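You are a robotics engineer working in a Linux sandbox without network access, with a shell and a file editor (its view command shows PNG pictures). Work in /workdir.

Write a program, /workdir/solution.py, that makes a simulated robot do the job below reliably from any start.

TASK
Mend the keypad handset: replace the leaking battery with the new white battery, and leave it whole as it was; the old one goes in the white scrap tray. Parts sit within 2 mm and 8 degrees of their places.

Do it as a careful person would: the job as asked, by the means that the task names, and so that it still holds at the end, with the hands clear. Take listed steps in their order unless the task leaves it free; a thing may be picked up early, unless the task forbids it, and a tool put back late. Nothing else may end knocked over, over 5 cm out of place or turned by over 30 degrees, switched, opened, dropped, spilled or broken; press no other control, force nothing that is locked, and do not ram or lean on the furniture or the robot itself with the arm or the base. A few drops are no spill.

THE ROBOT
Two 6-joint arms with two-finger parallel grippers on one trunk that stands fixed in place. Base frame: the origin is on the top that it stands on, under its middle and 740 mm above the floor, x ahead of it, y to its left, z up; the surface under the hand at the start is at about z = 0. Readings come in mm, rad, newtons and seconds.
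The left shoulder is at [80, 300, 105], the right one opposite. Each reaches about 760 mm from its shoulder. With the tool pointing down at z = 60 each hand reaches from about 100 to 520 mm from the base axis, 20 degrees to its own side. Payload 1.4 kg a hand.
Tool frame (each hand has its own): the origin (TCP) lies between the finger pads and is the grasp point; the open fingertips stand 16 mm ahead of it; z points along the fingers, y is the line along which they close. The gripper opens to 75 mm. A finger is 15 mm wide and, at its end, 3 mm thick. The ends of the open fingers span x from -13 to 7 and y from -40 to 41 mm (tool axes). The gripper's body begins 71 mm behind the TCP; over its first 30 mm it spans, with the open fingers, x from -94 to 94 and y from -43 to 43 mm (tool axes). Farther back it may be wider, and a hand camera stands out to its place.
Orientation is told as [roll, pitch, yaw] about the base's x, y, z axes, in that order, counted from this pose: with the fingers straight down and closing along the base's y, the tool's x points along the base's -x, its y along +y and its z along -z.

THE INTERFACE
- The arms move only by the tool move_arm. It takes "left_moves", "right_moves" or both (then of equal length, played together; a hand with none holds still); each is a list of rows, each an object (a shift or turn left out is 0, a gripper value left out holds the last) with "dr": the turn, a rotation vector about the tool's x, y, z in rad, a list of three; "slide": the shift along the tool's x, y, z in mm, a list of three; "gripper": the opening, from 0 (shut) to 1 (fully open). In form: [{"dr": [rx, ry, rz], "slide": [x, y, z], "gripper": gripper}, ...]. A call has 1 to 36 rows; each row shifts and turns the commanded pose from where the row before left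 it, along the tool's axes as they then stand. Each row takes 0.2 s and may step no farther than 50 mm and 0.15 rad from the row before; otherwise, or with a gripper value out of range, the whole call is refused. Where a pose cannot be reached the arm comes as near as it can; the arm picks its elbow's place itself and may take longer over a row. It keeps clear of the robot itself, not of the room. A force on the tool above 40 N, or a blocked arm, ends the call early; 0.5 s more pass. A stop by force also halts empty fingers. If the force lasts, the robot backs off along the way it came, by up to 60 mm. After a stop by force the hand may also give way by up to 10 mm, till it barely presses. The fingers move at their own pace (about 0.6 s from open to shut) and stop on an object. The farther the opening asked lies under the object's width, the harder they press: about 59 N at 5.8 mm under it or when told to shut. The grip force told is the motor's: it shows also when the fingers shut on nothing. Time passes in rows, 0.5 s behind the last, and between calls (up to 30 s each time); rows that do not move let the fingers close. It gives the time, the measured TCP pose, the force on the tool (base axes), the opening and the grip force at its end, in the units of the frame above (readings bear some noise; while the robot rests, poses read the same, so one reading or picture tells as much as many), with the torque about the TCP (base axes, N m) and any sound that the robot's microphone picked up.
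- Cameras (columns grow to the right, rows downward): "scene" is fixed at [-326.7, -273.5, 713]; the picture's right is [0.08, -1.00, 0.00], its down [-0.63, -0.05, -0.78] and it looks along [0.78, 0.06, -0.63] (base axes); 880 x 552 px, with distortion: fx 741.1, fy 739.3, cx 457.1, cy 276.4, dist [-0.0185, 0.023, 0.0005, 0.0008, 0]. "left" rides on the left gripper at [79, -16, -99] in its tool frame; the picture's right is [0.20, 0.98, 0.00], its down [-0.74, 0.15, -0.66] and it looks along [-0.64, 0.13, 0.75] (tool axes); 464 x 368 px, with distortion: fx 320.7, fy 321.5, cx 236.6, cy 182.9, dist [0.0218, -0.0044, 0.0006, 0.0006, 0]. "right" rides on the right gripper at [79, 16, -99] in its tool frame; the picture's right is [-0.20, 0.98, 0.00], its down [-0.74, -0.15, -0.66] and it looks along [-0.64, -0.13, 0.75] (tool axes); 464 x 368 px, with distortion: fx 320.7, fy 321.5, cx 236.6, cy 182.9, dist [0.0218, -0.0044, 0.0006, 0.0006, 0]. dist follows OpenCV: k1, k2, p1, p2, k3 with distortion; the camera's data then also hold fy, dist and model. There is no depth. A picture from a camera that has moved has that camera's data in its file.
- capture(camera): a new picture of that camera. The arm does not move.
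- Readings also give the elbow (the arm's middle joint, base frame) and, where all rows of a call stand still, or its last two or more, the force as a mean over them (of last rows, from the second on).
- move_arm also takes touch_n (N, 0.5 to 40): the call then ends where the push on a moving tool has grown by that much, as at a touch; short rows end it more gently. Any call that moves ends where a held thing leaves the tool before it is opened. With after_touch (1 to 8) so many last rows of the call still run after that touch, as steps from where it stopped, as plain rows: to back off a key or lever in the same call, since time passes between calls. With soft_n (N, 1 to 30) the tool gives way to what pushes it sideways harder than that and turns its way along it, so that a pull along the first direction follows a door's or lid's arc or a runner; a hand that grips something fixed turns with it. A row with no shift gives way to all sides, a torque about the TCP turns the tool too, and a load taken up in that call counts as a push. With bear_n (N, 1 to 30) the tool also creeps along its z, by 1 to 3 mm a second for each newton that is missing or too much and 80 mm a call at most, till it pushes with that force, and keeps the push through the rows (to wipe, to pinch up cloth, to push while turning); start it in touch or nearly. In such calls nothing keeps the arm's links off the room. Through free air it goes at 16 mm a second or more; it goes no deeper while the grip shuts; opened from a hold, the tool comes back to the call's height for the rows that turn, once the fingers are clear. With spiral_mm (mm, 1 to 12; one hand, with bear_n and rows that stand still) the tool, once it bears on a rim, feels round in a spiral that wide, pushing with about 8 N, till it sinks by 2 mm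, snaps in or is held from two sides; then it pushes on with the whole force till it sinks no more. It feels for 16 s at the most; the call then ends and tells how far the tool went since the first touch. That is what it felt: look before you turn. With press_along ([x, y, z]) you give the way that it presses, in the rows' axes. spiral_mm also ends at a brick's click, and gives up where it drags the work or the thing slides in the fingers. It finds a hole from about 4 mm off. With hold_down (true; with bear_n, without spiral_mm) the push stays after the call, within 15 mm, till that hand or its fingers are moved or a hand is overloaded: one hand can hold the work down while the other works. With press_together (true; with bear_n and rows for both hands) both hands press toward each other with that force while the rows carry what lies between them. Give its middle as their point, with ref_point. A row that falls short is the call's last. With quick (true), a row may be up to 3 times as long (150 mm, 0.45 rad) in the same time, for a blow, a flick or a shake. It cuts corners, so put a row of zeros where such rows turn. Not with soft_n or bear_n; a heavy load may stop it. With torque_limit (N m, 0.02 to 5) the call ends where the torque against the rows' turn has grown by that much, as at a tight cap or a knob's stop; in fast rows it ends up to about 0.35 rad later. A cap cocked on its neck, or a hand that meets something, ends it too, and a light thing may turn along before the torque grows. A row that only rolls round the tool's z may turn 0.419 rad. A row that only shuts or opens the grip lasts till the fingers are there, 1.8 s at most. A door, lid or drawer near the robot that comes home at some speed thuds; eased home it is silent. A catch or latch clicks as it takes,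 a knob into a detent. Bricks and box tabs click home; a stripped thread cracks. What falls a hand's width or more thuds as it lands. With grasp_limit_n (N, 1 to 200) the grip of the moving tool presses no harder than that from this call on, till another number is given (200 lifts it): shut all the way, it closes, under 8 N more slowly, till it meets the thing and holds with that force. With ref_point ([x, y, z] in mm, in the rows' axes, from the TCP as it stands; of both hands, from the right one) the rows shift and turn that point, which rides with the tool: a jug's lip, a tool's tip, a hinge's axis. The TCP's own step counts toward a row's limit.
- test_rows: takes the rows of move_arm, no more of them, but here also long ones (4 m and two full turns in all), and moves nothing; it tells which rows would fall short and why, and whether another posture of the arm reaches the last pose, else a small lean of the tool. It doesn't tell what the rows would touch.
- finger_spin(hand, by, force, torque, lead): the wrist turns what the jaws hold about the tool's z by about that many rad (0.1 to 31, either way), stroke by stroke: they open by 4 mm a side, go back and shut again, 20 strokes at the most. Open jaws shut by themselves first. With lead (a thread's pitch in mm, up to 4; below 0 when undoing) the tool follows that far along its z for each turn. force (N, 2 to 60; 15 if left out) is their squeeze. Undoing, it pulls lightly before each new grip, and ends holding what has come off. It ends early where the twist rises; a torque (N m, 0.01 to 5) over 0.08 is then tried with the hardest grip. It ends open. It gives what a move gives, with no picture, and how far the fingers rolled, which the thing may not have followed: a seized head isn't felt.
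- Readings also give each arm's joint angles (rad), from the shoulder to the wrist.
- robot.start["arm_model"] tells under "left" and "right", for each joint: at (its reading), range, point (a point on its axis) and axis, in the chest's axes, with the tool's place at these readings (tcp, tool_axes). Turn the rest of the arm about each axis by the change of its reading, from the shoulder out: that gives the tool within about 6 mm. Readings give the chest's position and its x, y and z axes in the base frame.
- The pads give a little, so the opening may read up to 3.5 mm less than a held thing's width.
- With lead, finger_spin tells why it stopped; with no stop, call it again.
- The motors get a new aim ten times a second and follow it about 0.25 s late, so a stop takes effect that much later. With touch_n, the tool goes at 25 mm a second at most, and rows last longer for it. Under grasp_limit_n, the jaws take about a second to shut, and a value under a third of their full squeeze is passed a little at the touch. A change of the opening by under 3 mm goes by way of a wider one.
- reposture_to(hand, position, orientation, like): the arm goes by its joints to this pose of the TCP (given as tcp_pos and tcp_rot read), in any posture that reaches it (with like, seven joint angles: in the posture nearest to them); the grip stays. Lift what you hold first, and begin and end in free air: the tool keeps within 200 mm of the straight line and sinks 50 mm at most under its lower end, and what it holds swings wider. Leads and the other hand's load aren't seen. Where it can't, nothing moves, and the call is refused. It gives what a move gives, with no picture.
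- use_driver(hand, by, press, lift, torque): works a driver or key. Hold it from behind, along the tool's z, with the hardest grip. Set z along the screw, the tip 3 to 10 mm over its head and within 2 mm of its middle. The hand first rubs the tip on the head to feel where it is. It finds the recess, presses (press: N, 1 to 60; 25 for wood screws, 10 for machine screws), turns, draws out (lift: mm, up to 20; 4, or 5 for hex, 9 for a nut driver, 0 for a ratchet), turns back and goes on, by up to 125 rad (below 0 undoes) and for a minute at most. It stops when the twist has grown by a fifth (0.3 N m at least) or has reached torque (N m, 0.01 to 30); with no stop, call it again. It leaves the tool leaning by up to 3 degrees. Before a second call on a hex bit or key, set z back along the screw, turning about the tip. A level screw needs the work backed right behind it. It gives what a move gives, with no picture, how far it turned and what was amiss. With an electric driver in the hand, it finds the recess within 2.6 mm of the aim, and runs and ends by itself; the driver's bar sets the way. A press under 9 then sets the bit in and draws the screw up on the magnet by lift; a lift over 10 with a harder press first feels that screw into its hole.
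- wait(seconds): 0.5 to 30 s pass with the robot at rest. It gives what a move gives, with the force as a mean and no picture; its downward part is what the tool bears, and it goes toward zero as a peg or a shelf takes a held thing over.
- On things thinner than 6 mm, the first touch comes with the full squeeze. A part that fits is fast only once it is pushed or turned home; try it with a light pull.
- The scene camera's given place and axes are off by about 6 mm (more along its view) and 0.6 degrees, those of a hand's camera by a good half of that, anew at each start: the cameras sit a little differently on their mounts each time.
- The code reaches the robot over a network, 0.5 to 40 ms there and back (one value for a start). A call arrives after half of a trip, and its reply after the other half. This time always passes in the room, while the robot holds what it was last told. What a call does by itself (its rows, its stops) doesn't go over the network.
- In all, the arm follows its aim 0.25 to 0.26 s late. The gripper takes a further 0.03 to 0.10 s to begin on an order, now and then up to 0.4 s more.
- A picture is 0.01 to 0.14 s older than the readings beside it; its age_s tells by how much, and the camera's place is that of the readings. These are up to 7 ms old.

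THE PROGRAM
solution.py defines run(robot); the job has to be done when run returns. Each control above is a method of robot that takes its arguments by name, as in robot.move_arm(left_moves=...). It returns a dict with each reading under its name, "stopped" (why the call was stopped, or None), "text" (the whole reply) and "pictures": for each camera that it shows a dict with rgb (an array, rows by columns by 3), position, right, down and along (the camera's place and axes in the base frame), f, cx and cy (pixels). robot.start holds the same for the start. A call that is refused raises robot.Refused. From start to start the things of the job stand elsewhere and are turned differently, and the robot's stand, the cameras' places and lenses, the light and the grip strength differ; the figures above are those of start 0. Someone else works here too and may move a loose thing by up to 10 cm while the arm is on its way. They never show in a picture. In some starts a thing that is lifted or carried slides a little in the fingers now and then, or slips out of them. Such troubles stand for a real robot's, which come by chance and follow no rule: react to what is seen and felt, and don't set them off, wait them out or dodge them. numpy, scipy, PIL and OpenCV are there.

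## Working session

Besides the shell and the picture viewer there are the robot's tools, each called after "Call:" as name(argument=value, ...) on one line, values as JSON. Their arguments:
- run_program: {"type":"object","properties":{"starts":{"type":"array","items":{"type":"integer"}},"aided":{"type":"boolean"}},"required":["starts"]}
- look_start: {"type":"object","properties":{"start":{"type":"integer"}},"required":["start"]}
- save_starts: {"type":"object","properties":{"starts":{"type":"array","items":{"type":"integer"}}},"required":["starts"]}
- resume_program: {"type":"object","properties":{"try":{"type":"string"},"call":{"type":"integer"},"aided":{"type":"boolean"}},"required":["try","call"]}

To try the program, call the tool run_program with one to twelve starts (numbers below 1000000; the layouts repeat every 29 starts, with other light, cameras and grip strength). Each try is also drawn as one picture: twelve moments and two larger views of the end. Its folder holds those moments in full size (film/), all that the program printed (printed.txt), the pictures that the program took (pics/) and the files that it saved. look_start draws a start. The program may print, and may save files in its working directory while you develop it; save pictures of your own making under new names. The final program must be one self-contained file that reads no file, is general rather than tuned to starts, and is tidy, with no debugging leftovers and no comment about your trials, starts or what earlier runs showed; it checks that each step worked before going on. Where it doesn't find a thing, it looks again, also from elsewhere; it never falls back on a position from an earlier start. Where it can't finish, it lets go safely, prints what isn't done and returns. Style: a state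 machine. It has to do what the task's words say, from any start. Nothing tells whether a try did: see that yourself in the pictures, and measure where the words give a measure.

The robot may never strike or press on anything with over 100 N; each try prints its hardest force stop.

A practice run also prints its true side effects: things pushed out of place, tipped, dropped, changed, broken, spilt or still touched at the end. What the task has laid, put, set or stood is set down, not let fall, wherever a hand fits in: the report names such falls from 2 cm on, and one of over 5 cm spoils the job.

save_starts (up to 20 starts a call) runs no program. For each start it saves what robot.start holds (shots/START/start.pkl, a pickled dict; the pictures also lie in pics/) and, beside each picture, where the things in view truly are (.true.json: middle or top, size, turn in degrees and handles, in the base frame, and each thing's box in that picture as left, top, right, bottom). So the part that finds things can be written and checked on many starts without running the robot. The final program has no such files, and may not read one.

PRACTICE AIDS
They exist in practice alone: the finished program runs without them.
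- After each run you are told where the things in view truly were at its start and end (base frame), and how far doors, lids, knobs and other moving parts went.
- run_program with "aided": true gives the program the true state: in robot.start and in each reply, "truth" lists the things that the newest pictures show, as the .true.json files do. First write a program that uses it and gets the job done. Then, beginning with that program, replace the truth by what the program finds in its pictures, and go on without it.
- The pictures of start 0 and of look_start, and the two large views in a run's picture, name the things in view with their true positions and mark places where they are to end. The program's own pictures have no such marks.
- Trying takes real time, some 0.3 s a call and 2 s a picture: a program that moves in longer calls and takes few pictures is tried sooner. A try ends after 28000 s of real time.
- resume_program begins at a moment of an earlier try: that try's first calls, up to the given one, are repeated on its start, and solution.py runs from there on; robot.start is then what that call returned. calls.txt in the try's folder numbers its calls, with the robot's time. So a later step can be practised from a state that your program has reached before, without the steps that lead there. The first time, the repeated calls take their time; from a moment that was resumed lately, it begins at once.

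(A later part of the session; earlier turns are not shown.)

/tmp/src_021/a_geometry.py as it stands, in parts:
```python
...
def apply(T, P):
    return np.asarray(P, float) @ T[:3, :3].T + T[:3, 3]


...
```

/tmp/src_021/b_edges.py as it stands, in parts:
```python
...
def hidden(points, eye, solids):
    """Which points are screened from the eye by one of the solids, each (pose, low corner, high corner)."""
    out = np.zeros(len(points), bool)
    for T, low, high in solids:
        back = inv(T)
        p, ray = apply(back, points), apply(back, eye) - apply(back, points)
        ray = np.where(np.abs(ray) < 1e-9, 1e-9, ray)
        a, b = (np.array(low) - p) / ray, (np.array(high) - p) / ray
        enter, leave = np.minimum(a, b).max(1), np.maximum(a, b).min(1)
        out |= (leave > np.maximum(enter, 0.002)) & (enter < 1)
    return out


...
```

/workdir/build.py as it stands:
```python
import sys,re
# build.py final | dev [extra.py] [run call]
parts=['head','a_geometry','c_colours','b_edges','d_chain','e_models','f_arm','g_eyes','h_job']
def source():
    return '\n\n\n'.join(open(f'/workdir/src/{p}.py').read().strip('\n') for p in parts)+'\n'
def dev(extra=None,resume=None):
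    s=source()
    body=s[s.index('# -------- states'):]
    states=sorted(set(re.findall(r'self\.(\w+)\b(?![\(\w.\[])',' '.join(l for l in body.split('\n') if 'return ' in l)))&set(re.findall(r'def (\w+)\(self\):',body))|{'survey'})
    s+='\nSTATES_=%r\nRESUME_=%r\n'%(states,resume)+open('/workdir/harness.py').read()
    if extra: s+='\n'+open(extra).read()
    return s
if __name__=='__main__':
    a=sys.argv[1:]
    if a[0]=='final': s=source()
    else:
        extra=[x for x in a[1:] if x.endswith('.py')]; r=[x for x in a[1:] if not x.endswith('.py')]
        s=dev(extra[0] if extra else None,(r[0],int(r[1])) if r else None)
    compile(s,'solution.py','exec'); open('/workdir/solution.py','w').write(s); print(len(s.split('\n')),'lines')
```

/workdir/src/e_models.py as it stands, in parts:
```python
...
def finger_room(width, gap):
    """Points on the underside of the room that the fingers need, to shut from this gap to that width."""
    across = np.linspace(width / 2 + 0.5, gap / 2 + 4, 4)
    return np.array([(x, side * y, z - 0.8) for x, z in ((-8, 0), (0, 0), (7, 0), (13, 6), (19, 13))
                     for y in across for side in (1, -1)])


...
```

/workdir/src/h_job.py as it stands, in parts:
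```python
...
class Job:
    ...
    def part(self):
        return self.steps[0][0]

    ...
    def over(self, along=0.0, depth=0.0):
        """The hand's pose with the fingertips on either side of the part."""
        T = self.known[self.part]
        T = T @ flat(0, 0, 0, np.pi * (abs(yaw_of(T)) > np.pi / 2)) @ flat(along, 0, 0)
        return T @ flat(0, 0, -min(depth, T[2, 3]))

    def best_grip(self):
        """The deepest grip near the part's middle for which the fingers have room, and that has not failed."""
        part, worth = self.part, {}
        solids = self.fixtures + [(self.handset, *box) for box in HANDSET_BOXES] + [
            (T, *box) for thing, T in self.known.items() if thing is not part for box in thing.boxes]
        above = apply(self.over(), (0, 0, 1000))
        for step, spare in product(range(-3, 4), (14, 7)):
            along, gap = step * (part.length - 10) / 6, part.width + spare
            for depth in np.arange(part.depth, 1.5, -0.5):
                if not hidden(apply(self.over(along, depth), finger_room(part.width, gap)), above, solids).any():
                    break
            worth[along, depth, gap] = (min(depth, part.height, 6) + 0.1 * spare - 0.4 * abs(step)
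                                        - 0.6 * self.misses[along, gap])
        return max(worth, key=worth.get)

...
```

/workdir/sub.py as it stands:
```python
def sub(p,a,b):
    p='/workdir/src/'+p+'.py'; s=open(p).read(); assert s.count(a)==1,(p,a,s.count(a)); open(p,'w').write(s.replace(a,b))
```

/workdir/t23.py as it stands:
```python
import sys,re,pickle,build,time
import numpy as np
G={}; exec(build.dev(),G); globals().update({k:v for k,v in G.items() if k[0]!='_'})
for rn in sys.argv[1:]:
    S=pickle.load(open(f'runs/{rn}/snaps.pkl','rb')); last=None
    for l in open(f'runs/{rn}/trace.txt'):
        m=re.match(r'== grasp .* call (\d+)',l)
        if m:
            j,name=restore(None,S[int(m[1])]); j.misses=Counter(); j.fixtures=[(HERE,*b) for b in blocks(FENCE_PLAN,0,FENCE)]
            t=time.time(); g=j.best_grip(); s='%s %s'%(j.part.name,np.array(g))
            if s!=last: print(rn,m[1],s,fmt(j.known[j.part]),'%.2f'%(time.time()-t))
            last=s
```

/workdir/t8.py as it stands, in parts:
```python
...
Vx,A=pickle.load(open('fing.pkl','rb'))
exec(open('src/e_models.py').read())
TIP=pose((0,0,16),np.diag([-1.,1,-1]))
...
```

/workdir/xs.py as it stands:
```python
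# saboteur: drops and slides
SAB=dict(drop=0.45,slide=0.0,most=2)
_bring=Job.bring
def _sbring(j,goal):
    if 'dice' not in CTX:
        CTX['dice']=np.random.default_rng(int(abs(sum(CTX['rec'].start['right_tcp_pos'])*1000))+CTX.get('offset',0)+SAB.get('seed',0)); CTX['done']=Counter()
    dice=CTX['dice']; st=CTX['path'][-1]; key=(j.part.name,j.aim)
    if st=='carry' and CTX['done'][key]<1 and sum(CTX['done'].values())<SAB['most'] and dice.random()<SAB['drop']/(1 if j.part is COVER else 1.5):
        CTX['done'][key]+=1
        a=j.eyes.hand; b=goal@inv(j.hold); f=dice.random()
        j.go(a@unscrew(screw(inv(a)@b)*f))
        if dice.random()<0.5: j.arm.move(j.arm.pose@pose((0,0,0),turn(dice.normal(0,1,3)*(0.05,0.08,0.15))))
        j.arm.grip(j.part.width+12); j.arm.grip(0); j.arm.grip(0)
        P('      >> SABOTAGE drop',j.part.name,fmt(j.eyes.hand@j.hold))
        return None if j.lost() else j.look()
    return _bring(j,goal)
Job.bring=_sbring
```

```bash
cd /workdir && python t23.py 031_start65 031_start68 031_start73 2>&1 | tail -40
```

```text
031_start65 15 green cover [ 0.   8.5 64. ] (14.49 -0.06 19.63 | 0.0 0.0 0.0) 0.04
031_start65 45 yellow lid [ 0.  6. 56.] (13.79 0.09 17.66 | -0.0 -0.0 0.6) 0.14
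031_start65 70 leaking battery [ 0.  5. 48.] (13.76 -0.00 13.75 | -0.0 0.0 0.6) 0.37
031_start65 95 leaking battery [ 0.  2. 48.] (-12.18 -43.49 16.19 | -5.6 1.2 9.0) 0.54
031_start65 148 leaking battery [21.5  5.  48. ] (-12.21 -42.41 16.06 | -5.7 0.8 8.4) 0.29
031_start65 165 leaking battery [-7.17  5.   41.  ] (-12.81 -47.00 16.02 | -8.7 1.8 11.8) 0.39
031_start65 269 leaking battery [ 0.  2. 48.] (-13.11 -46.21 16.01 | -8.6 1.8 11.4) 0.43
031_start68 15 green cover [ 0.   8.5 64. ] (14.47 -0.03 19.63 | -0.0 0.0 -0.0) 0.07
031_start68 64 yellow lid [ 0.  6. 56.] (13.86 0.12 17.66 | -0.0 -0.0 0.6) 0.09
031_start68 90 leaking battery [ 0.  5. 48.] (13.95 -0.05 13.75 | -0.0 0.0 0.3) 0.23
031_start68 112 new battery [ 0.  5. 48.] (-140.18 -80.03 12.76 | -0.0 -0.0 -0.0) 0.04
031_start68 138 yellow lid [ 0.  6. 56.] (-140.96 9.05 10.75 | 0.0 -0.0 0.0) 0.04
031_start68 156 yellow lid [ 0.   4.5 56. ] (-41.60 -0.13 23.32 | 0.1 0.1 7.4) 0.13
031_start73 15 green cover [ 0.   8.5 64. ] (14.51 -0.05 19.63 | 0.0 0.0 -0.0) 0.04
031_start73 41 yellow lid [ 0.  6. 56.] (13.92 0.08 17.65 | 0.0 -0.0 0.6) 0.08
031_start73 67 leaking battery [ 0.  5. 48.] (14.18 -0.01 13.75 | -0.0 0.0 0.2) 0.14
031_start73 129 leaking battery [ 0.  2. 48.] (74.99 37.33 6.00 | 0.0 0.0 -14.1) 0.23
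031_start73 193 leaking battery [ 0.  5. 41.] (75.50 40.46 6.00 | -0.0 0.0 -15.8) 0.26
```

```bash
cd /workdir && cat > e1.py <<'EOF'
from sub import sub
sub('b_edges.py','''        out |= (leave > np.maximum(enter, 0.002)) & (enter < 1)''','''        out |= (leave > np.maximum(enter, 0.3 / np.linalg.norm(ray, axis=1))) & (enter < 1)''')
sub('e_models.py','(x, side * y, z - 0.8)','(x, side * y, z - 1.0)')
sub('h_job.py','''            for depth in np.arange(part.depth, 1.5, -0.5):
                if not hidden(apply(self.over(along, depth), finger_room(part.width, gap)), above, solids).any():
                    break
            worth[along, depth, gap] = (min(depth, part.height, 6) + 0.1 * spare - 0.4 * abs(step)
                                        - 0.6 * self.misses[along, gap])
''','''            room = finger_room(part.width, gap)
            depth = next((depth for depth in np.arange(part.depth, 1.5, -0.5)
                          if not hidden(apply(self.over(along, depth), room), above, solids).any()), 0)
            worth[along, depth or 2.0, gap] = (min(depth, part.height, 6) + 0.1 * spare - 0.4 * abs(step)
                                               - 0.8 * self.misses[along, gap])
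''')
EOF
cat sub.py; python e1.py && python t23.py 031_start65 031_start68 031_start73 031_start70 2>&1 | tail -40
```

```text
def sub(p,a,b):
    p='/workdir/src/'+p+'.py'; s=open(p).read(); assert s.count(a)==1,(p,a,s.count(a)); open(p,'w').write(s.replace(a,b))Traceback (most recent call last):
  File "/workdir/e1.py", line 2, in <module>
    sub('b_edges.py','''        out |= (leave > np.maximum(enter, 0.002)) & (enter < 1)''','''        out |= (leave > np.maximum(enter, 0.3 / np.linalg.norm(ray, axis=1))) & (enter < 1)''')
    ~~~^^^^^^^^^^^^^^^^^^^^^^^^^^^^^^^^^^^^^^^^^^^^^^^^^^^^^^^^^^^^^^^^^^^^^^^^^^^^^^^^^^^^^^^^^^^^^^^^^^^^^^^^^^^^^^^^^^^^^^^^^^^^^^^^^^^^^^^^^^^^^^^^^^^^^^^^^^^^^^^^^^^^^^^^^^^^^^^^^^^^^^
  File "/workdir/sub.py", line 2, in sub
    p='/workdir/src/'+p+'.py'; s=open(p).read(); assert s.count(a)==1,(p,a,s.count(a)); open(p,'w').write(s.replace(a,b))
                                 ~~~~^^^
FileNotFoundError: [Errno 2] No such file or directory: '/workdir/src/b_edges.py.py'
```

```bash
cd /workdir && sed -i "s/\.py','/','/" e1.py && python e1.py && python t23.py 031_start65 031_start68 031_start73 031_start70 2>&1 | tail -40
```

```text
031_start65 15 green cover [ 0.   8.5 64. ] (14.49 -0.06 19.63 | 0.0 0.0 0.0) 0.04
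031_start65 45 yellow lid [ 0.  6. 56.] (13.79 0.09 17.66 | -0.0 -0.0 0.6) 0.29
031_start65 70 leaking battery [ 0.  5. 48.] (13.76 -0.00 13.75 | -0.0 0.0 0.6) 0.17
031_start65 95 leaking battery [ 0.  2. 48.] (-12.18 -43.49 16.19 | -5.6 1.2 9.0) 0.25
031_start65 148 leaking battery [21.5  4.  48. ] (-12.21 -42.41 16.06 | -5.7 0.8 8.4) 0.32
031_start65 165 leaking battery [-14.33   5.    41.  ] (-12.81 -47.00 16.02 | -8.7 1.8 11.8) 0.22
031_start65 269 leaking battery [ 0.  2. 48.] (-13.11 -46.21 16.01 | -8.6 1.8 11.4) 0.29
031_start68 15 green cover [ 0.   8.5 64. ] (14.47 -0.03 19.63 | -0.0 0.0 -0.0) 0.08
031_start68 64 yellow lid [ 0.  6. 56.] (13.86 0.12 17.66 | -0.0 -0.0 0.6) 0.30
031_start68 90 leaking battery [ 0.  5. 48.] (13.95 -0.05 13.75 | -0.0 0.0 0.3) 0.18
031_start68 112 new battery [ 0.  5. 48.] (-140.18 -80.03 12.76 | -0.0 -0.0 -0.0) 0.05
031_start68 138 yellow lid [ 0.  6. 56.] (-140.96 9.05 10.75 | 0.0 -0.0 0.0) 0.04
031_start68 156 yellow lid [27.05  6.   56.  ] (-41.60 -0.13 23.32 | 0.1 0.1 7.4) 0.28
031_start73 15 green cover [ 0.   8.5 64. ] (14.51 -0.05 19.63 | 0.0 0.0 -0.0) 0.08
031_start73 41 yellow lid [ 0.  6. 56.] (13.92 0.08 17.65 | 0.0 -0.0 0.6) 0.24
031_start73 67 leaking battery [ 0.  5. 48.] (14.18 -0.01 13.75 | -0.0 0.0 0.2) 0.17
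031_start73 129 leaking battery [ 0.  2. 48.] (74.99 37.33 6.00 | 0.0 0.0 -14.1) 0.24
031_start73 193 leaking battery [ 0.  5. 41.] (75.50 40.46 6.00 | -0.0 0.0 -15.8) 0.22
031_start70 15 green cover [ 0.   8.5 64. ] (14.44 -0.03 19.63 | 0.0 0.0 -0.0) 0.04
031_start70 41 yellow lid [ 0.  6. 56.] (13.87 0.16 17.66 | -0.0 -0.0 0.6) 0.19
031_start70 62 yellow lid [ 0.  3. 56.] (-40.62 4.02 23.60 | -0.3 0.3 -14.1) 0.20
031_start70 90 leaking battery [ 0.  5. 48.] (14.10 0.22 13.76 | -0.0 -0.0 -0.4) 0.16
031_start70 112 new battery [ 0.  5. 48.] (-140.16 -79.94 12.77 | -0.0 -0.0 -0.1) 0.05
031_start70 135 yellow lid [ 0.  6. 56.] (-140.65 10.30 10.76 | -0.0 -0.0 -0.0) 0.04
031_start70 168 green cover [ 0.   8.5 64. ] (14.93 -80.67 11.03 | -0.0 -0.0 0.2) 0.04
```

```bash
cd /workdir && python build.py dev xs.py
```

```text
1490 lines
```

Call:
run_program(starts=[65,68,73,76,77,78,79,80,81,82,83,84], aided=true)

```text
start 65: the program ran to its end; ended at 286 s after 246 calls; force stops 0; side effects: none; picture: runs/032_start65/film.png
truly, at the start (base frame, mm): new white battery middle [220.0, -240.0, 19.0], turned 0.0 degrees; green battery cover middle [375.0, -160.0, 23.0], turned 0.0 degrees; scrap top [510.0, -160.0, 13.0], turned 0.0 degrees; red work board middle [360.0, -180.0, 8.0], turned 0.0 degrees; keypad handset middle [360.0, -160.0, 19.0], turned 0.0 degrees; battery change leaflet middle [411.0, 123.0, 133.0], turned -6.0 degrees; white scrap tray middle [510.0, -160.0, 19.0], turned 0.0 degrees; yellow polishing cloth middle [789.0, 108.0, 16.0]
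truly, at the end (base frame, mm): green battery cover middle [374.0, -160.0, 23.0], turned 0.0 degrees; leaking battery middle [509.0, -160.0, 16.0], turned -1.0 degrees; scrap top [510.0, -160.0, 13.0], turned 0.0 degrees; white scrap tray middle [510.0, -160.0, 19.0], turned 0.0 degrees; keypad handset middle [360.0, -160.0, 19.0], turned 0.0 degrees; battery change leaflet middle [411.0, 123.0, 133.0], turned -6.0 degrees; red work board middle [360.0, -180.0, 8.0], turned 0.0 degrees; yellow polishing cloth middle [789.0, 108.0, 16.0]
calls 246 pics 98 real 718 t 286.0 states 59 grasps 8

start 68: the program ran to its end; ended at 244 s after 230 calls; force stops 0; side effects: none; picture: runs/032_start68/film.png
truly, at the start (base frame, mm): new white battery middle [220.0, -240.0, 19.0], turned 0.0 degrees; green battery cover middle [375.0, -160.0, 23.0], turned 0.0 degrees; scrap top [348.0, -280.0, 13.0], turned -56.0 degrees; white scrap tray middle [348.0, -280.0, 19.0], turned -56.0 degrees; red work board middle [360.0, -180.0, 8.0], turned 0.0 degrees; keypad handset middle [360.0, -160.0, 19.0], turned 0.0 degrees; battery change leaflet middle [328.0, 133.0, 133.0], turned 5.0 degrees; yellow polishing cloth middle [789.0, 108.0, 16.0]
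truly, at the end (base frame, mm): green battery cover middle [375.0, -160.0, 23.0], turned 0.0 degrees; leaking battery middle [347.0, -280.0, 16.0], turned 0.0 degrees; scrap top [348.0, -280.0, 13.0], turned -56.0 degrees; white scrap tray middle [348.0, -280.0, 19.0], turned -56.0 degrees; red work board middle [360.0, -180.0, 8.0], turned 0.0 degrees; keypad handset middle [360.0, -160.0, 19.0], turned 0.0 degrees; battery change leaflet middle [328.0, 133.0, 133.0], turned 5.0 degrees; yellow polishing cloth middle [789.0, 108.0, 16.0]
calls 230 pics 92 real 659 t 243.6 states 63 grasps 9

start 73: the program ran to its end; ended at 220 s after 147 calls; force stops 0; side effects: none; picture: runs/032_start73/film.png
truly, at the start (base frame, mm): new white battery middle [220.0, -240.0, 19.0], turned 0.0 degrees; green battery cover middle [375.0, -160.0, 23.0], turned 0.0 degrees; scrap top [510.0, -160.0, 13.0], turned 0.0 degrees; red work board middle [360.0, -180.0, 8.0], turned 0.0 degrees; keypad handset middle [360.0, -160.0, 19.0], turned 0.0 degrees; battery change leaflet middle [378.0, 130.0, 133.0], turned 3.0 degrees; white scrap tray middle [510.0, -160.0, 19.0], turned 0.0 degrees
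truly, at the end (base frame, mm): new white battery middle [326.0, -196.0, 22.0], turned 5.0 degrees; yellow sealing lid middle [220.0, -151.0, 18.0], turned 0.0 degrees; green battery cover middle [374.0, -242.0, 15.0], turned 0.0 degrees; leaking battery middle [511.0, -159.0, 16.0], turned 0.0 degrees; scrap top [510.0, -160.0, 13.0], turned 0.0 degrees; white scrap tray middle [510.0, -160.0, 19.0], turned 0.0 degrees; keypad handset middle [360.0, -160.0, 19.0], turned 0.0 degrees; red work board middle [360.0, -180.0, 8.0], turned 0.0 degrees; battery change leaflet middle [378.0, 130.0, 133.0], turned 3.0 degrees; yellow polishing cloth middle [789.0, 108.0, 16.0]
Stopped: the new battery cannot be found. Not done: new battery fitted, yellow lid fitted, green cover fitted, leaking battery put in the scrap tray.
calls 147 pics 60 real 615 t 219.6 states 31 grasps 5

start 76: the program ran to its end; ended at 263 s after 242 calls; force stops 0; side effects: none; picture: runs/032_start76/film.png
truly, at the start (base frame, mm): new white battery middle [220.0, -240.0, 19.0], turned 0.0 degrees; green battery cover middle [375.0, -160.0, 23.0], turned 0.0 degrees; scrap top [510.0, -160.0, 13.0], turned 0.0 degrees; red work board middle [360.0, -180.0, 8.0], turned 0.0 degrees; battery change leaflet middle [341.0, 146.0, 133.0], turned 5.0 degrees; keypad handset middle [360.0, -160.0, 19.0], turned 0.0 degrees; white scrap tray middle [510.0, -160.0, 19.0], turned 0.0 degrees; grey work board middle [625.0, 70.0, -156.0], turned 0.0 degrees; yellow polishing cloth middle [789.0, 108.0, 16.0]
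truly, at the end (base frame, mm): green battery cover middle [374.0, -160.0, 23.0], turned 0.0 degrees; leaking battery middle [509.0, -161.0, 16.0], turned 0.0 degrees; scrap top [510.0, -160.0, 13.0], turned 0.0 degrees; white scrap tray middle [510.0, -160.0, 19.0], turned 0.0 degrees; battery change leaflet middle [341.0, 146.0, 133.0], turned 5.0 degrees; keypad handset middle [360.0, -160.0, 19.0], turned 0.0 degrees; red work board middle [360.0, -180.0, 8.0], turned 0.0 degrees; grey work board middle [625.0, 70.0, -156.0], turned 0.0 degrees; yellow polishing cloth middle [789.0, 108.0, 16.0]
calls 242 pics 90 real 717 t 263.2 states 70 grasps 9

start 77: the program ran to its end; ended at 235 s after 209 calls; force stops 0; side effects: none; picture: runs/032_start77/film.png
truly, at the start (base frame, mm): new white battery middle [220.0, -240.0, 19.0], turned 0.0 degrees; green battery cover middle [375.0, -160.0, 23.0], turned 0.0 degrees; scrap top [510.0, -160.0, 13.0], turned 0.0 degrees; battery change leaflet middle [342.0, 152.0, 133.0], turned 3.0 degrees; red work board middle [360.0, -180.0, 8.0], turned 0.0 degrees; keypad handset middle [360.0, -160.0, 19.0], turned 0.0 degrees; white scrap tray middle [510.0, -160.0, 19.0], turned 0.0 degrees; yellow polishing cloth middle [789.0, 108.0, 16.0]
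truly, at the end (base frame, mm): green battery cover middle [374.0, -160.0, 23.0], turned 0.0 degrees; leaking battery middle [517.0, -158.0, 16.0], turned 0.0 degrees; scrap top [510.0, -160.0, 13.0], turned 0.0 degrees; white scrap tray middle [510.0, -160.0, 19.0], turned 0.0 degrees; battery change leaflet middle [342.0, 152.0, 133.0], turned 3.0 degrees; keypad handset middle [360.0, -160.0, 19.0], turned 0.0 degrees; red work board middle [360.0, -180.0, 8.0], turned 0.0 degrees; yellow polishing cloth middle [789.0, 108.0, 16.0]
calls 209 pics 80 real 647 t 234.8 states 59 grasps 8

start 78: the program ran to its end; ended at 280 s after 234 calls; force stops 0; side effects: none; picture: runs/032_start78/film.png
truly, at the start (base frame, mm): new white battery middle [220.0, -240.0, 19.0], turned 0.0 degrees; green battery cover middle [375.0, -160.0, 23.0], turned 0.0 degrees; scrap top [510.0, -160.0, 13.0], turned 0.0 degrees; red work board middle [360.0, -180.0, 8.0], turned 0.0 degrees; keypad handset middle [360.0, -160.0, 19.0], turned 0.0 degrees; battery change leaflet middle [342.0, 134.0, 133.0], turned -10.0 degrees; white scrap tray middle [510.0, -160.0, 19.0], turned 0.0 degrees; yellow polishing cloth middle [789.0, 108.0, 16.0]
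truly, at the end (base frame, mm): green battery cover middle [375.0, -160.0, 23.0], turned 0.0 degrees; leaking battery middle [510.0, -159.0, 16.0], turned 1.0 degrees; scrap top [510.0, -160.0, 13.0], turned 0.0 degrees; white scrap tray middle [510.0, -160.0, 19.0], turned 0.0 degrees; keypad handset middle [360.0, -160.0, 19.0], turned 0.0 degrees; red work board middle [360.0, -180.0, 8.0], turned 0.0 degrees; battery change leaflet middle [342.0, 134.0, 133.0], turned -10.0 degrees; yellow polishing cloth middle [789.0, 108.0, 16.0]
calls 234 pics 96 real 748 t 280.4 states 59 grasps 8

start 79: the program ran to its end; ended at 236 s after 210 calls; force stops 0; side effects: none; picture: runs/032_start79/film.png
truly, at the start (base frame, mm): new white battery middle [220.0, -240.0, 19.0], turned 0.0 degrees; green battery cover middle [375.0, -160.0, 23.0], turned 0.0 degrees; scrap top [510.0, -160.0, 13.0], turned 0.0 degrees; red work board middle [360.0, -180.0, 8.0], turned 0.0 degrees; keypad handset middle [360.0, -160.0, 19.0], turned 0.0 degrees; battery change leaflet middle [358.0, 134.0, 133.0], turned 8.0 degrees; white scrap tray middle [510.0, -160.0, 19.0], turned 0.0 degrees; yellow polishing cloth middle [789.0, 108.0, 16.0]
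truly, at the end (base frame, mm): green battery cover middle [375.0, -160.0, 23.0], turned 0.0 degrees; leaking battery middle [513.0, -160.0, 16.0], turned 0.0 degrees; scrap top [510.0, -160.0, 13.0], turned 0.0 degrees; white scrap tray middle [510.0, -160.0, 19.0], turned 0.0 degrees; battery change leaflet middle [358.0, 134.0, 133.0], turned 8.0 degrees; keypad handset middle [360.0, -160.0, 19.0], turned 0.0 degrees; red work board middle [360.0, -180.0, 8.0], turned 0.0 degrees; yellow polishing cloth middle [789.0, 108.0, 16.0]
calls 210 pics 81 real 662 t 236.2 states 59 grasps 8

start 80: the program ran to its end; ended at 277 s after 236 calls; force stops 0; side effects: none; picture: runs/032_start80/film.png
truly, at the start (base frame, mm): new white battery middle [220.0, -240.0, 19.0], turned 0.0 degrees; green battery cover middle [375.0, -160.0, 23.0], turned 0.0 degrees; scrap top [510.0, -160.0, 13.0], turned 0.0 degrees; red work board middle [360.0, -180.0, 8.0], turned 0.0 degrees; keypad handset middle [360.0, -160.0, 19.0], turned 0.0 degrees; battery change leaflet middle [418.0, 146.0, 133.0], turned -10.0 degrees; white scrap tray middle [510.0, -160.0, 19.0], turned 0.0 degrees
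truly, at the end (base frame, mm): green battery cover middle [375.0, -160.0, 23.0], turned 0.0 degrees; leaking battery middle [512.0, -160.0, 16.0], turned 0.0 degrees; scrap top [510.0, -160.0, 13.0], turned 0.0 degrees; white scrap tray middle [510.0, -160.0, 19.0], turned 0.0 degrees; keypad handset middle [360.0, -160.0, 19.0], turned 0.0 degrees; red work board middle [360.0, -180.0, 8.0], turned 0.0 degrees; battery change leaflet middle [418.0, 146.0, 133.0], turned -10.0 degrees; yellow polishing cloth middle [789.0, 108.0, 16.0]
calls 236 pics 95 real 741 t 277.1 states 59 grasps 8

start 81: the program ran to its end; ended at 251 s after 213 calls; force stops 0; side effects: none; picture: runs/032_start81/film.png
truly, at the start (base frame, mm): new white battery middle [220.0, -240.0, 19.0], turned 0.0 degrees; green battery cover middle [375.0, -160.0, 23.0], turned 0.0 degrees; scrap top [510.0, -160.0, 13.0], turned 0.0 degrees; red work board middle [360.0, -180.0, 8.0], turned 0.0 degrees; keypad handset middle [360.0, -160.0, 19.0], turned 0.0 degrees; white scrap tray middle [510.0, -160.0, 19.0], turned 0.0 degrees; battery change leaflet middle [282.0, 122.0, 133.0], turned 2.0 degrees; yellow polishing cloth middle [789.0, 108.0, 16.0]
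truly, at the end (base frame, mm): green battery cover middle [374.0, -160.0, 23.0], turned 0.0 degrees; leaking battery middle [510.0, -161.0, 16.0], turned 0.0 degrees; scrap top [510.0, -160.0, 13.0], turned 0.0 degrees; white scrap tray middle [510.0, -160.0, 19.0], turned 0.0 degrees; keypad handset middle [360.0, -160.0, 19.0], turned 1.0 degrees; red work board middle [360.0, -180.0, 8.0], turned 0.0 degrees; battery change leaflet middle [282.0, 122.0, 133.0], turned 2.0 degrees; yellow polishing cloth middle [789.0, 108.0, 16.0]
calls 213 pics 82 real 690 t 250.7 states 59 grasps 8

start 82: the program ran to its end; ended at 245 s after 204 calls; force stops 0; side effects: none; picture: runs/032_start82/film.png
truly, at the start (base frame, mm): new white battery middle [220.0, -240.0, 19.0], turned 0.0 degrees; green battery cover middle [375.0, -160.0, 23.0], turned 0.0 degrees; scrap top [510.0, -160.0, 13.0], turned 0.0 degrees; red work board middle [360.0, -180.0, 8.0], turned 0.0 degrees; battery change leaflet middle [334.0, 150.0, 133.0], turned 1.0 degrees; keypad handset middle [360.0, -160.0, 19.0], turned 0.0 degrees; white scrap tray middle [510.0, -160.0, 19.0], turned 0.0 degrees; yellow polishing cloth middle [789.0, 108.0, 16.0]
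truly, at the end (base frame, mm): green battery cover middle [374.0, -160.0, 23.0], turned 1.0 degrees; leaking battery middle [511.0, -159.0, 16.0], turned -1.0 degrees; scrap top [510.0, -161.0, 13.0], turned 0.0 degrees; white scrap tray middle [510.0, -161.0, 19.0], turned 0.0 degrees; battery change leaflet middle [334.0, 150.0, 133.0], turned 1.0 degrees; keypad handset middle [360.0, -160.0, 19.0], turned 0.0 degrees; red work board middle [360.0, -180.0, 8.0], turned 0.0 degrees; yellow polishing cloth middle [789.0, 108.0, 16.0]
calls 204 pics 78 real 665 t 245.4 states 54 grasps 7

start 83: the program ran to its end; ended at 278 s after 243 calls; force stops 0; side effects: none; picture: runs/032_start83/film.png
truly, at the start (base frame, mm): new white battery middle [220.0, -240.0, 19.0], turned 0.0 degrees; green battery cover middle [375.0, -160.0, 23.0], turned 0.0 degrees; scrap top [510.0, -160.0, 13.0], turned 0.0 degrees; red work board middle [360.0, -180.0, 8.0], turned 0.0 degrees; keypad handset middle [360.0, -160.0, 19.0], turned 0.0 degrees; battery change leaflet middle [334.0, 115.0, 133.0], turned -3.0 degrees; white scrap tray middle [510.0, -160.0, 19.0], turned 0.0 degrees; yellow polishing cloth middle [789.0, 108.0, 16.0]
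truly, at the end (base frame, mm): green battery cover middle [375.0, -160.0, 23.0], turned 0.0 degrees; leaking battery middle [512.0, -161.0, 16.0], turned -1.0 degrees; scrap top [510.0, -160.0, 13.0], turned 0.0 degrees; white scrap tray middle [510.0, -160.0, 19.0], turned 0.0 degrees; keypad handset middle [360.0, -160.0, 19.0], turned 0.0 degrees; red work board middle [360.0, -180.0, 8.0], turned 0.0 degrees; battery change leaflet middle [334.0, 115.0, 133.0], turned -3.0 degrees; yellow polishing cloth middle [789.0, 108.0, 16.0]
calls 243 pics 96 real 723 t 278.4 states 59 grasps 8

start 84: the program ran to its end; ended at 242 s after 219 calls; force stops 0; side effects: none; picture: runs/032_start84/film.png
truly, at the start (base frame, mm): new white battery middle [220.0, -240.0, 19.0], turned 0.0 degrees; green battery cover middle [375.0, -160.0, 23.0], turned 0.0 degrees; scrap top [510.0, -160.0, 13.0], turned 0.0 degrees; red work board middle [360.0, -180.0, 8.0], turned 0.0 degrees; keypad handset middle [360.0, -160.0, 19.0], turned 0.0 degrees; battery change leaflet middle [327.0, 133.0, 133.0], turned 8.0 degrees; white scrap tray middle [510.0, -160.0, 19.0], turned 0.0 degrees; yellow polishing cloth middle [789.0, 108.0, 16.0]
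truly, at the end (base frame, mm): green battery cover middle [375.0, -160.0, 23.0], turned 0.0 degrees; leaking battery middle [511.0, -160.0, 16.0], turned 0.0 degrees; scrap top [510.0, -160.0, 13.0], turned 0.0 degrees; white scrap tray middle [510.0, -160.0, 19.0], turned 0.0 degrees; keypad handset middle [360.0, -160.0, 19.0], turned 0.0 degrees; red work board middle [360.0, -180.0, 8.0], turned 0.0 degrees; battery change leaflet middle [327.0, 133.0, 133.0], turned 8.0 degrees; yellow polishing cloth middle [789.0, 108.0, 16.0]
calls 219 pics 86 real 649 t 241.5 states 61 grasps 8
```

```bash
cd /workdir && python ev.py '032_*' | cut -c1-190
```

```text
032_start65  gre-A:SviGulcdi yel-A:iGulcdi lea-S:iGlciGlcdi new-H:iGlcaeoi yel-H:iGlciGlcaeoiPi gre-H:iGlcaeoiPi lea-S:i X | unplaced 0
       #83 SABOTAGE drop leaking battery (51.57 -0.79 35.39 | -0.5 0.4 0.2)
       #164 SABOTAGE drop yellow lid (-89.55 8.70 37.83 | 0.7 -0.3 0.4)
032_start68  gre-A:SviGulciGlcdi yel-A:iGulcdi lea-S:iGlcdi new-H:iGlcaeoi yel-H:iGlciGlc yel-A:di yel-H:iGlcaeoiPi gre-H:iGlcaeoi lea-S:i X | unplaced 0
       #30 SABOTAGE drop green cover (45.28 -18.02 43.18 | -0.1 -0.6 -0.0)
       #144 SABOTAGE drop yellow lid (-41.03 1.79 36.05 | -0.5 11.5 6.8)
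       #152 GRIP [-27.05   6.    56.  ] (-42.67 0.93 23.28 | -0.0 0.1 7.0)
032_start73  gre-A:SviGulcdi yel-A:iGulcdi lea-S:iGlciGlcdi new-H:iGlciX | unplaced 0
       #76 SABOTAGE drop leaking battery (48.63 -0.97 34.54 | 4.6 1.7 -16.6)
       #118 SABOTAGE drop new battery (-30.98 -28.73 36.92 | 4.6 2.6 -0.9)
032_start76  gre-A:SviGulci yel-A:iGulciGlcdi lea-S:iGlcdi new-H:iGlcaeoi yel-H:iGlcaeoiGulcaeoiGulcaeoiPi gre-H:iGlcaeoiPi lea-S:i X | unplaced 0
       #30 SABOTAGE drop green cover (13.57 -77.48 41.81 | 0.0 0.1 0.1)
       #51 SABOTAGE drop yellow lid (7.56 1.55 33.85 | -0.3 0.5 0.8)
032_start77  gre-A:SviGulcdi yel-A:iGulcdi lea-S:iGlcdi new-H:iGlciGlcaeoi yel-H:iGlciGlcaeoiPi gre-H:iGlcaeoiPi lea-S:i X | unplaced 0
       #97 SABOTAGE drop new battery (-129.71 -74.79 37.88 | -2.8 5.6 9.9)
       #141 SABOTAGE drop yellow lid (-138.33 10.54 42.48 | 0.0 -6.7 12.7)
032_start78  gre-A:SviGulciGlcdi yel-A:iGulcdi lea-S:iGlciGlcdi new-H:iGlcaeoi yel-H:iGlcaeoiPi gre-H:iGlcaeaeoi lea-S:i X | unplaced 0
       #32 SABOTAGE drop green cover (15.11 -52.00 43.39 | 0.3 -0.1 0.2)
       #38 GRIP [ 0.   8.5 57. ] (15.06 -54.17 14.55 | 8.7 0.2 0.5)
       #94 SABOTAGE drop leaking battery (74.81 0.87 39.65 | -0.1 -0.1 -0.6)
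032_start79  gre-A:SviGulcdi yel-A:iGulciGlcdi lea-S:iGlciGlcdi new-H:iGlcaeoi yel-H:iGlcaeoiPi gre-H:iGlcaeoiPi lea-S:i X | unplaced 0
       #54 SABOTAGE drop yellow lid (2.51 1.40 34.96 | -0.5 -0.1 0.5)
       #91 SABOTAGE drop leaking battery (24.53 -0.09 40.30 | -0.2 -0.3 -0.6)
032_start80  gre-A:SviGulciGlcdi yel-A:iGulcdi lea-S:iGlciGlcdi new-H:iGlcaeoi yel-H:iGlcaeoiPi gre-H:iGlcaeoiPi lea-S:i X | unplaced 0
       #36 SABOTAGE drop green cover (14.78 -53.92 44.15 | -0.2 0.0 0.1)
       #42 GRIP [ 0.   8.5 57. ] (14.51 -56.75 14.32 | 8.6 -0.1 -0.5)
       #100 SABOTAGE drop leaking battery (71.90 0.25 39.97 | -0.2 -0.1 -0.1)
032_start81  gre-A:SviGulcdi yel-A:iGulcdi lea-S:iGlciGlcdi new-H:iGlciGlcaeoi yel-H:iGlcaeoiPi gre-H:iGlcaeoiPi lea-S:i X | unplaced 0
       #75 SABOTAGE drop leaking battery (33.21 -0.57 36.80 | -0.3 4.9 7.0)
       #115 SABOTAGE drop new battery (-93.03 -59.39 37.43 | -0.9 9.9 -12.0)
       #177 green cover MOVED 80.8 -38.1 to 95 -118 11 -3°
032_start82  gre-A:SviGulcdi yel-A:iGulci lea-S:iGlciGlcdi new-H:iGlcaeoi yel-H:iGlcaeoiPi gre-H:iGlcaeoiPi lea-S:i X | unplaced 0
       #57 SABOTAGE drop yellow lid (-131.14 6.14 38.09 | 0.2 0.1 -0.0)
       #74 SABOTAGE drop leaking battery (76.68 0.91 37.17 | -0.0 -0.3 -0.1)
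032_start83  gre-A:SviGulcdi yel-A:iGulciGlcdi lea-S:iGlciGlcdi new-H:iGlcaeoi yel-H:iGlcaeoiPi gre-H:iGlcaeoiPi lea-S:i X | unplaced 0
       #58 SABOTAGE drop yellow lid (-116.03 8.13 35.56 | 1.1 2.9 8.3)
       #94 SABOTAGE drop leaking battery (55.21 -3.82 34.40 | 1.7 2.8 11.6)
       #197 green cover MOVED 90.0 -34.8 to 103 -117 11 2°
032_start84  gre-A:SviGulcdi yel-A:iGulcdi lea-S:iGlcdi new-H:iGlcaeoi yel-H:iGlciGlc yel-A:di yel-H:iGlcaeoiPi gre-H:iGlcaeoiPi lea-S:i X | unplaced 0
       #128 SABOTAGE drop yellow lid (-42.29 2.94 36.07 | 5.8 2.1 2.1)
       #136 GRIP [-27.05   6.    56.  ] (-41.94 2.70 23.30 | -0.1 0.1 2.0)
       #199 SLID [-0.1, 0.1, -2.4, -0.1, -0.7, -0.0]
```

View /workdir/runs/032_start73/film.png

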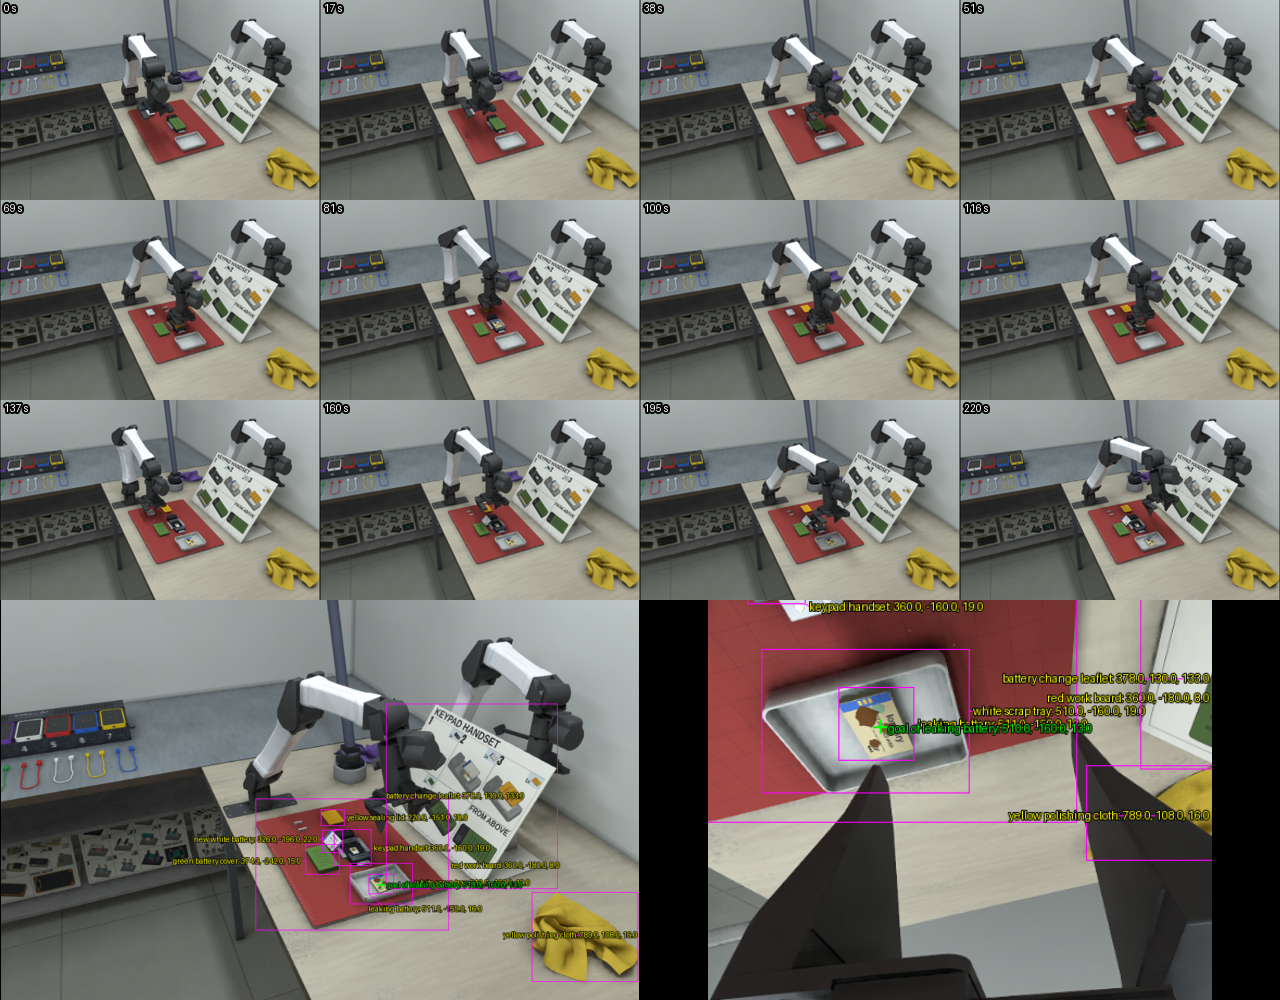

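```bash
cd /workdir && grep -n "look#\|sight\|==" runs/032_start73/trace.txt | sed -n '/118/,$p' | tail -32 | cut -c1-170; cat pic.py
```

```text
182:    sight new battery True (-140.22 -80.04 12.75 | 0.0 0.0 -0.0) 0.91/100 0.98/100
184:  look#112 hand (-140.99 -81.14 7.58 | 0.1 -0.1 -0.2) d1.0?
185:    sight new battery True (-140.21 -80.02 12.75 | 0.0 0.0 -0.0) 0.94/100 0.98/100
187:  look#114 hand (-140.66 -80.90 7.85 | 0.2 -0.2 -0.1) d1.1
188:== lift [new battery fitted] call 114 t=142.4
190:  look#116 hand (-141.72 -81.22 35.48 | 0.2 -0.5 -0.1) d0.8 hold (0.80 0.12 4.94 | -2.0 0.6 -0.0) 0.97/65 hs(0.4 -0.3 0.2) err (-155.46 -80.32 26.67 | -1.8 0.2 -0.3)
191:== carry [new battery fitted] call 116 t=144.1
193:  look#118 hand (-66.45 -43.76 33.53 | 1.7 -0.1 0.0) d1.5 hold (0.80 0.13 4.94 | -2.3 0.7 -0.0) 0.97/65 hs(0.3 -0.3 0.0) err (-79.85 -43.43 24.72 | -0.5 0.6 -0.0)
200:== inspect [new battery fitted] call 123 t=152.3
203:  look#126 hand (-30.57 -27.40 41.10 | 0.3 0.0 -1.1) d1.3
205:    sight new battery False (-30.98 -28.73 36.92 | 4.6 2.6 -0.9) 0.36/74 0.88/76 0.88/76 0.88/76 0.81/74 0.85/74 0.78/74 0.34/100
207:  look#128 hand (-30.44 -28.95 70.66 | 0.0 -0.1 0.2) d1.0
209:    sight new battery False (-30.98 -28.73 36.92 | 4.6 2.6 -0.9) 0.23/74 0.88/100 0.93/100 0.78/100 0.89/100 0.90/100 0.86/100 0.43/100
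211:  look#130 hand (-19.82 -0.12 69.85 | 0.1 -0.1 0.3) d0.9
213:    sight new battery False (-30.98 -28.73 36.92 | 4.6 2.6 -0.9) 0.22/74 0.79/100 0.80/100 0.82/100 0.86/100 0.88/100 0.73/100 0.30/100
215:  look#132 hand (-11.36 -99.34 69.80 | -0.0 0.2 0.2) d1.2?
217:    sight new battery False (-30.98 -28.73 36.92 | 4.6 2.6 -0.9) 0.36/39
219:  look#134 hand (-9.09 59.89 69.62 | 0.3 -0.2 -0.2) d0.8
221:    sight new battery False (-30.98 -28.73 36.92 | 4.6 2.6 -0.9) 0.27/92 0.59/74 0.61/74 0.51/74 0.82/74 0.81/74 0.81/74 0.46/57
223:  look#136 hand (-147.89 -33.71 71.32 | 0.3 -0.2 0.1) d1.1
225:    sight new battery False (-30.98 -28.73 36.92 | 4.6 2.6 -0.9) 0.31/100 0.41/74 0.40/75 0.40/77 0.30/74 0.31/74 0.31/74 0.41/81
227:  look#138 hand (-151.05 58.51 69.80 | -0.4 0.6 -0.4) d0.8
229:    sight new battery False (-30.98 -28.73 36.92 | 4.6 2.6 -0.9) 0.68/34
231:  look#140 hand (113.86 -0.28 73.24 | 2.6 -7.7 -0.3) d1.6?
233:    sight new battery False (-30.98 -28.73 36.92 | 4.6 2.6 -0.9) 0.00/0 0.92/100 0.92/100 0.61/100 0.93/100 0.92/100 0.61/100 0.41/90
235:  look#142 hand (-149.31 -119.35 70.01 | 0.1 -0.8 0.1) d0.8
237:    sight new battery False (-30.98 -28.73 36.92 | 4.6 2.6 -0.9) 0.00/0
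239:  look#144 hand (99.92 -112.38 70.47 | 0.4 -4.4 0.1) d1.2?
241:    sight new battery False (-30.98 -28.73 36.92 | 4.6 2.6 -0.9) 0.00/0 0.97/78 0.97/78 0.63/78 0.92/77 0.92/77 0.70/76 0.63/54
243:  look#146 hand (97.67 59.64 72.08 | 4.3 -8.4 -0.4) d2.6
245:    sight new battery False (-30.98 -28.73 36.92 | 4.6 2.6 -0.9) 0.00/0 0.53/74 0.54/74 0.53/74 0.57/74 0.54/74 0.55/74 0.85/55
246:== leave [new battery fitted] call 146 t=215.6
import pickle,numpy as np,sys
from dev import save
ims=[]
for a in sys.argv[1:]:
    rn,k=a.split(':'); log=pickle.load(open(f'runs/{rn}/log.pkl','rb')); k=int(k)
    while log[k][0]!='capture': k-=1
    ims.append(log[k][2]['pictures']['right']['rgb'])
while len(ims)%3: ims.append(ims[0]*0)
save('v/a.png',np.vstack([np.hstack(ims[i:i+3]) for i in range(0,len(ims),3)]))
```

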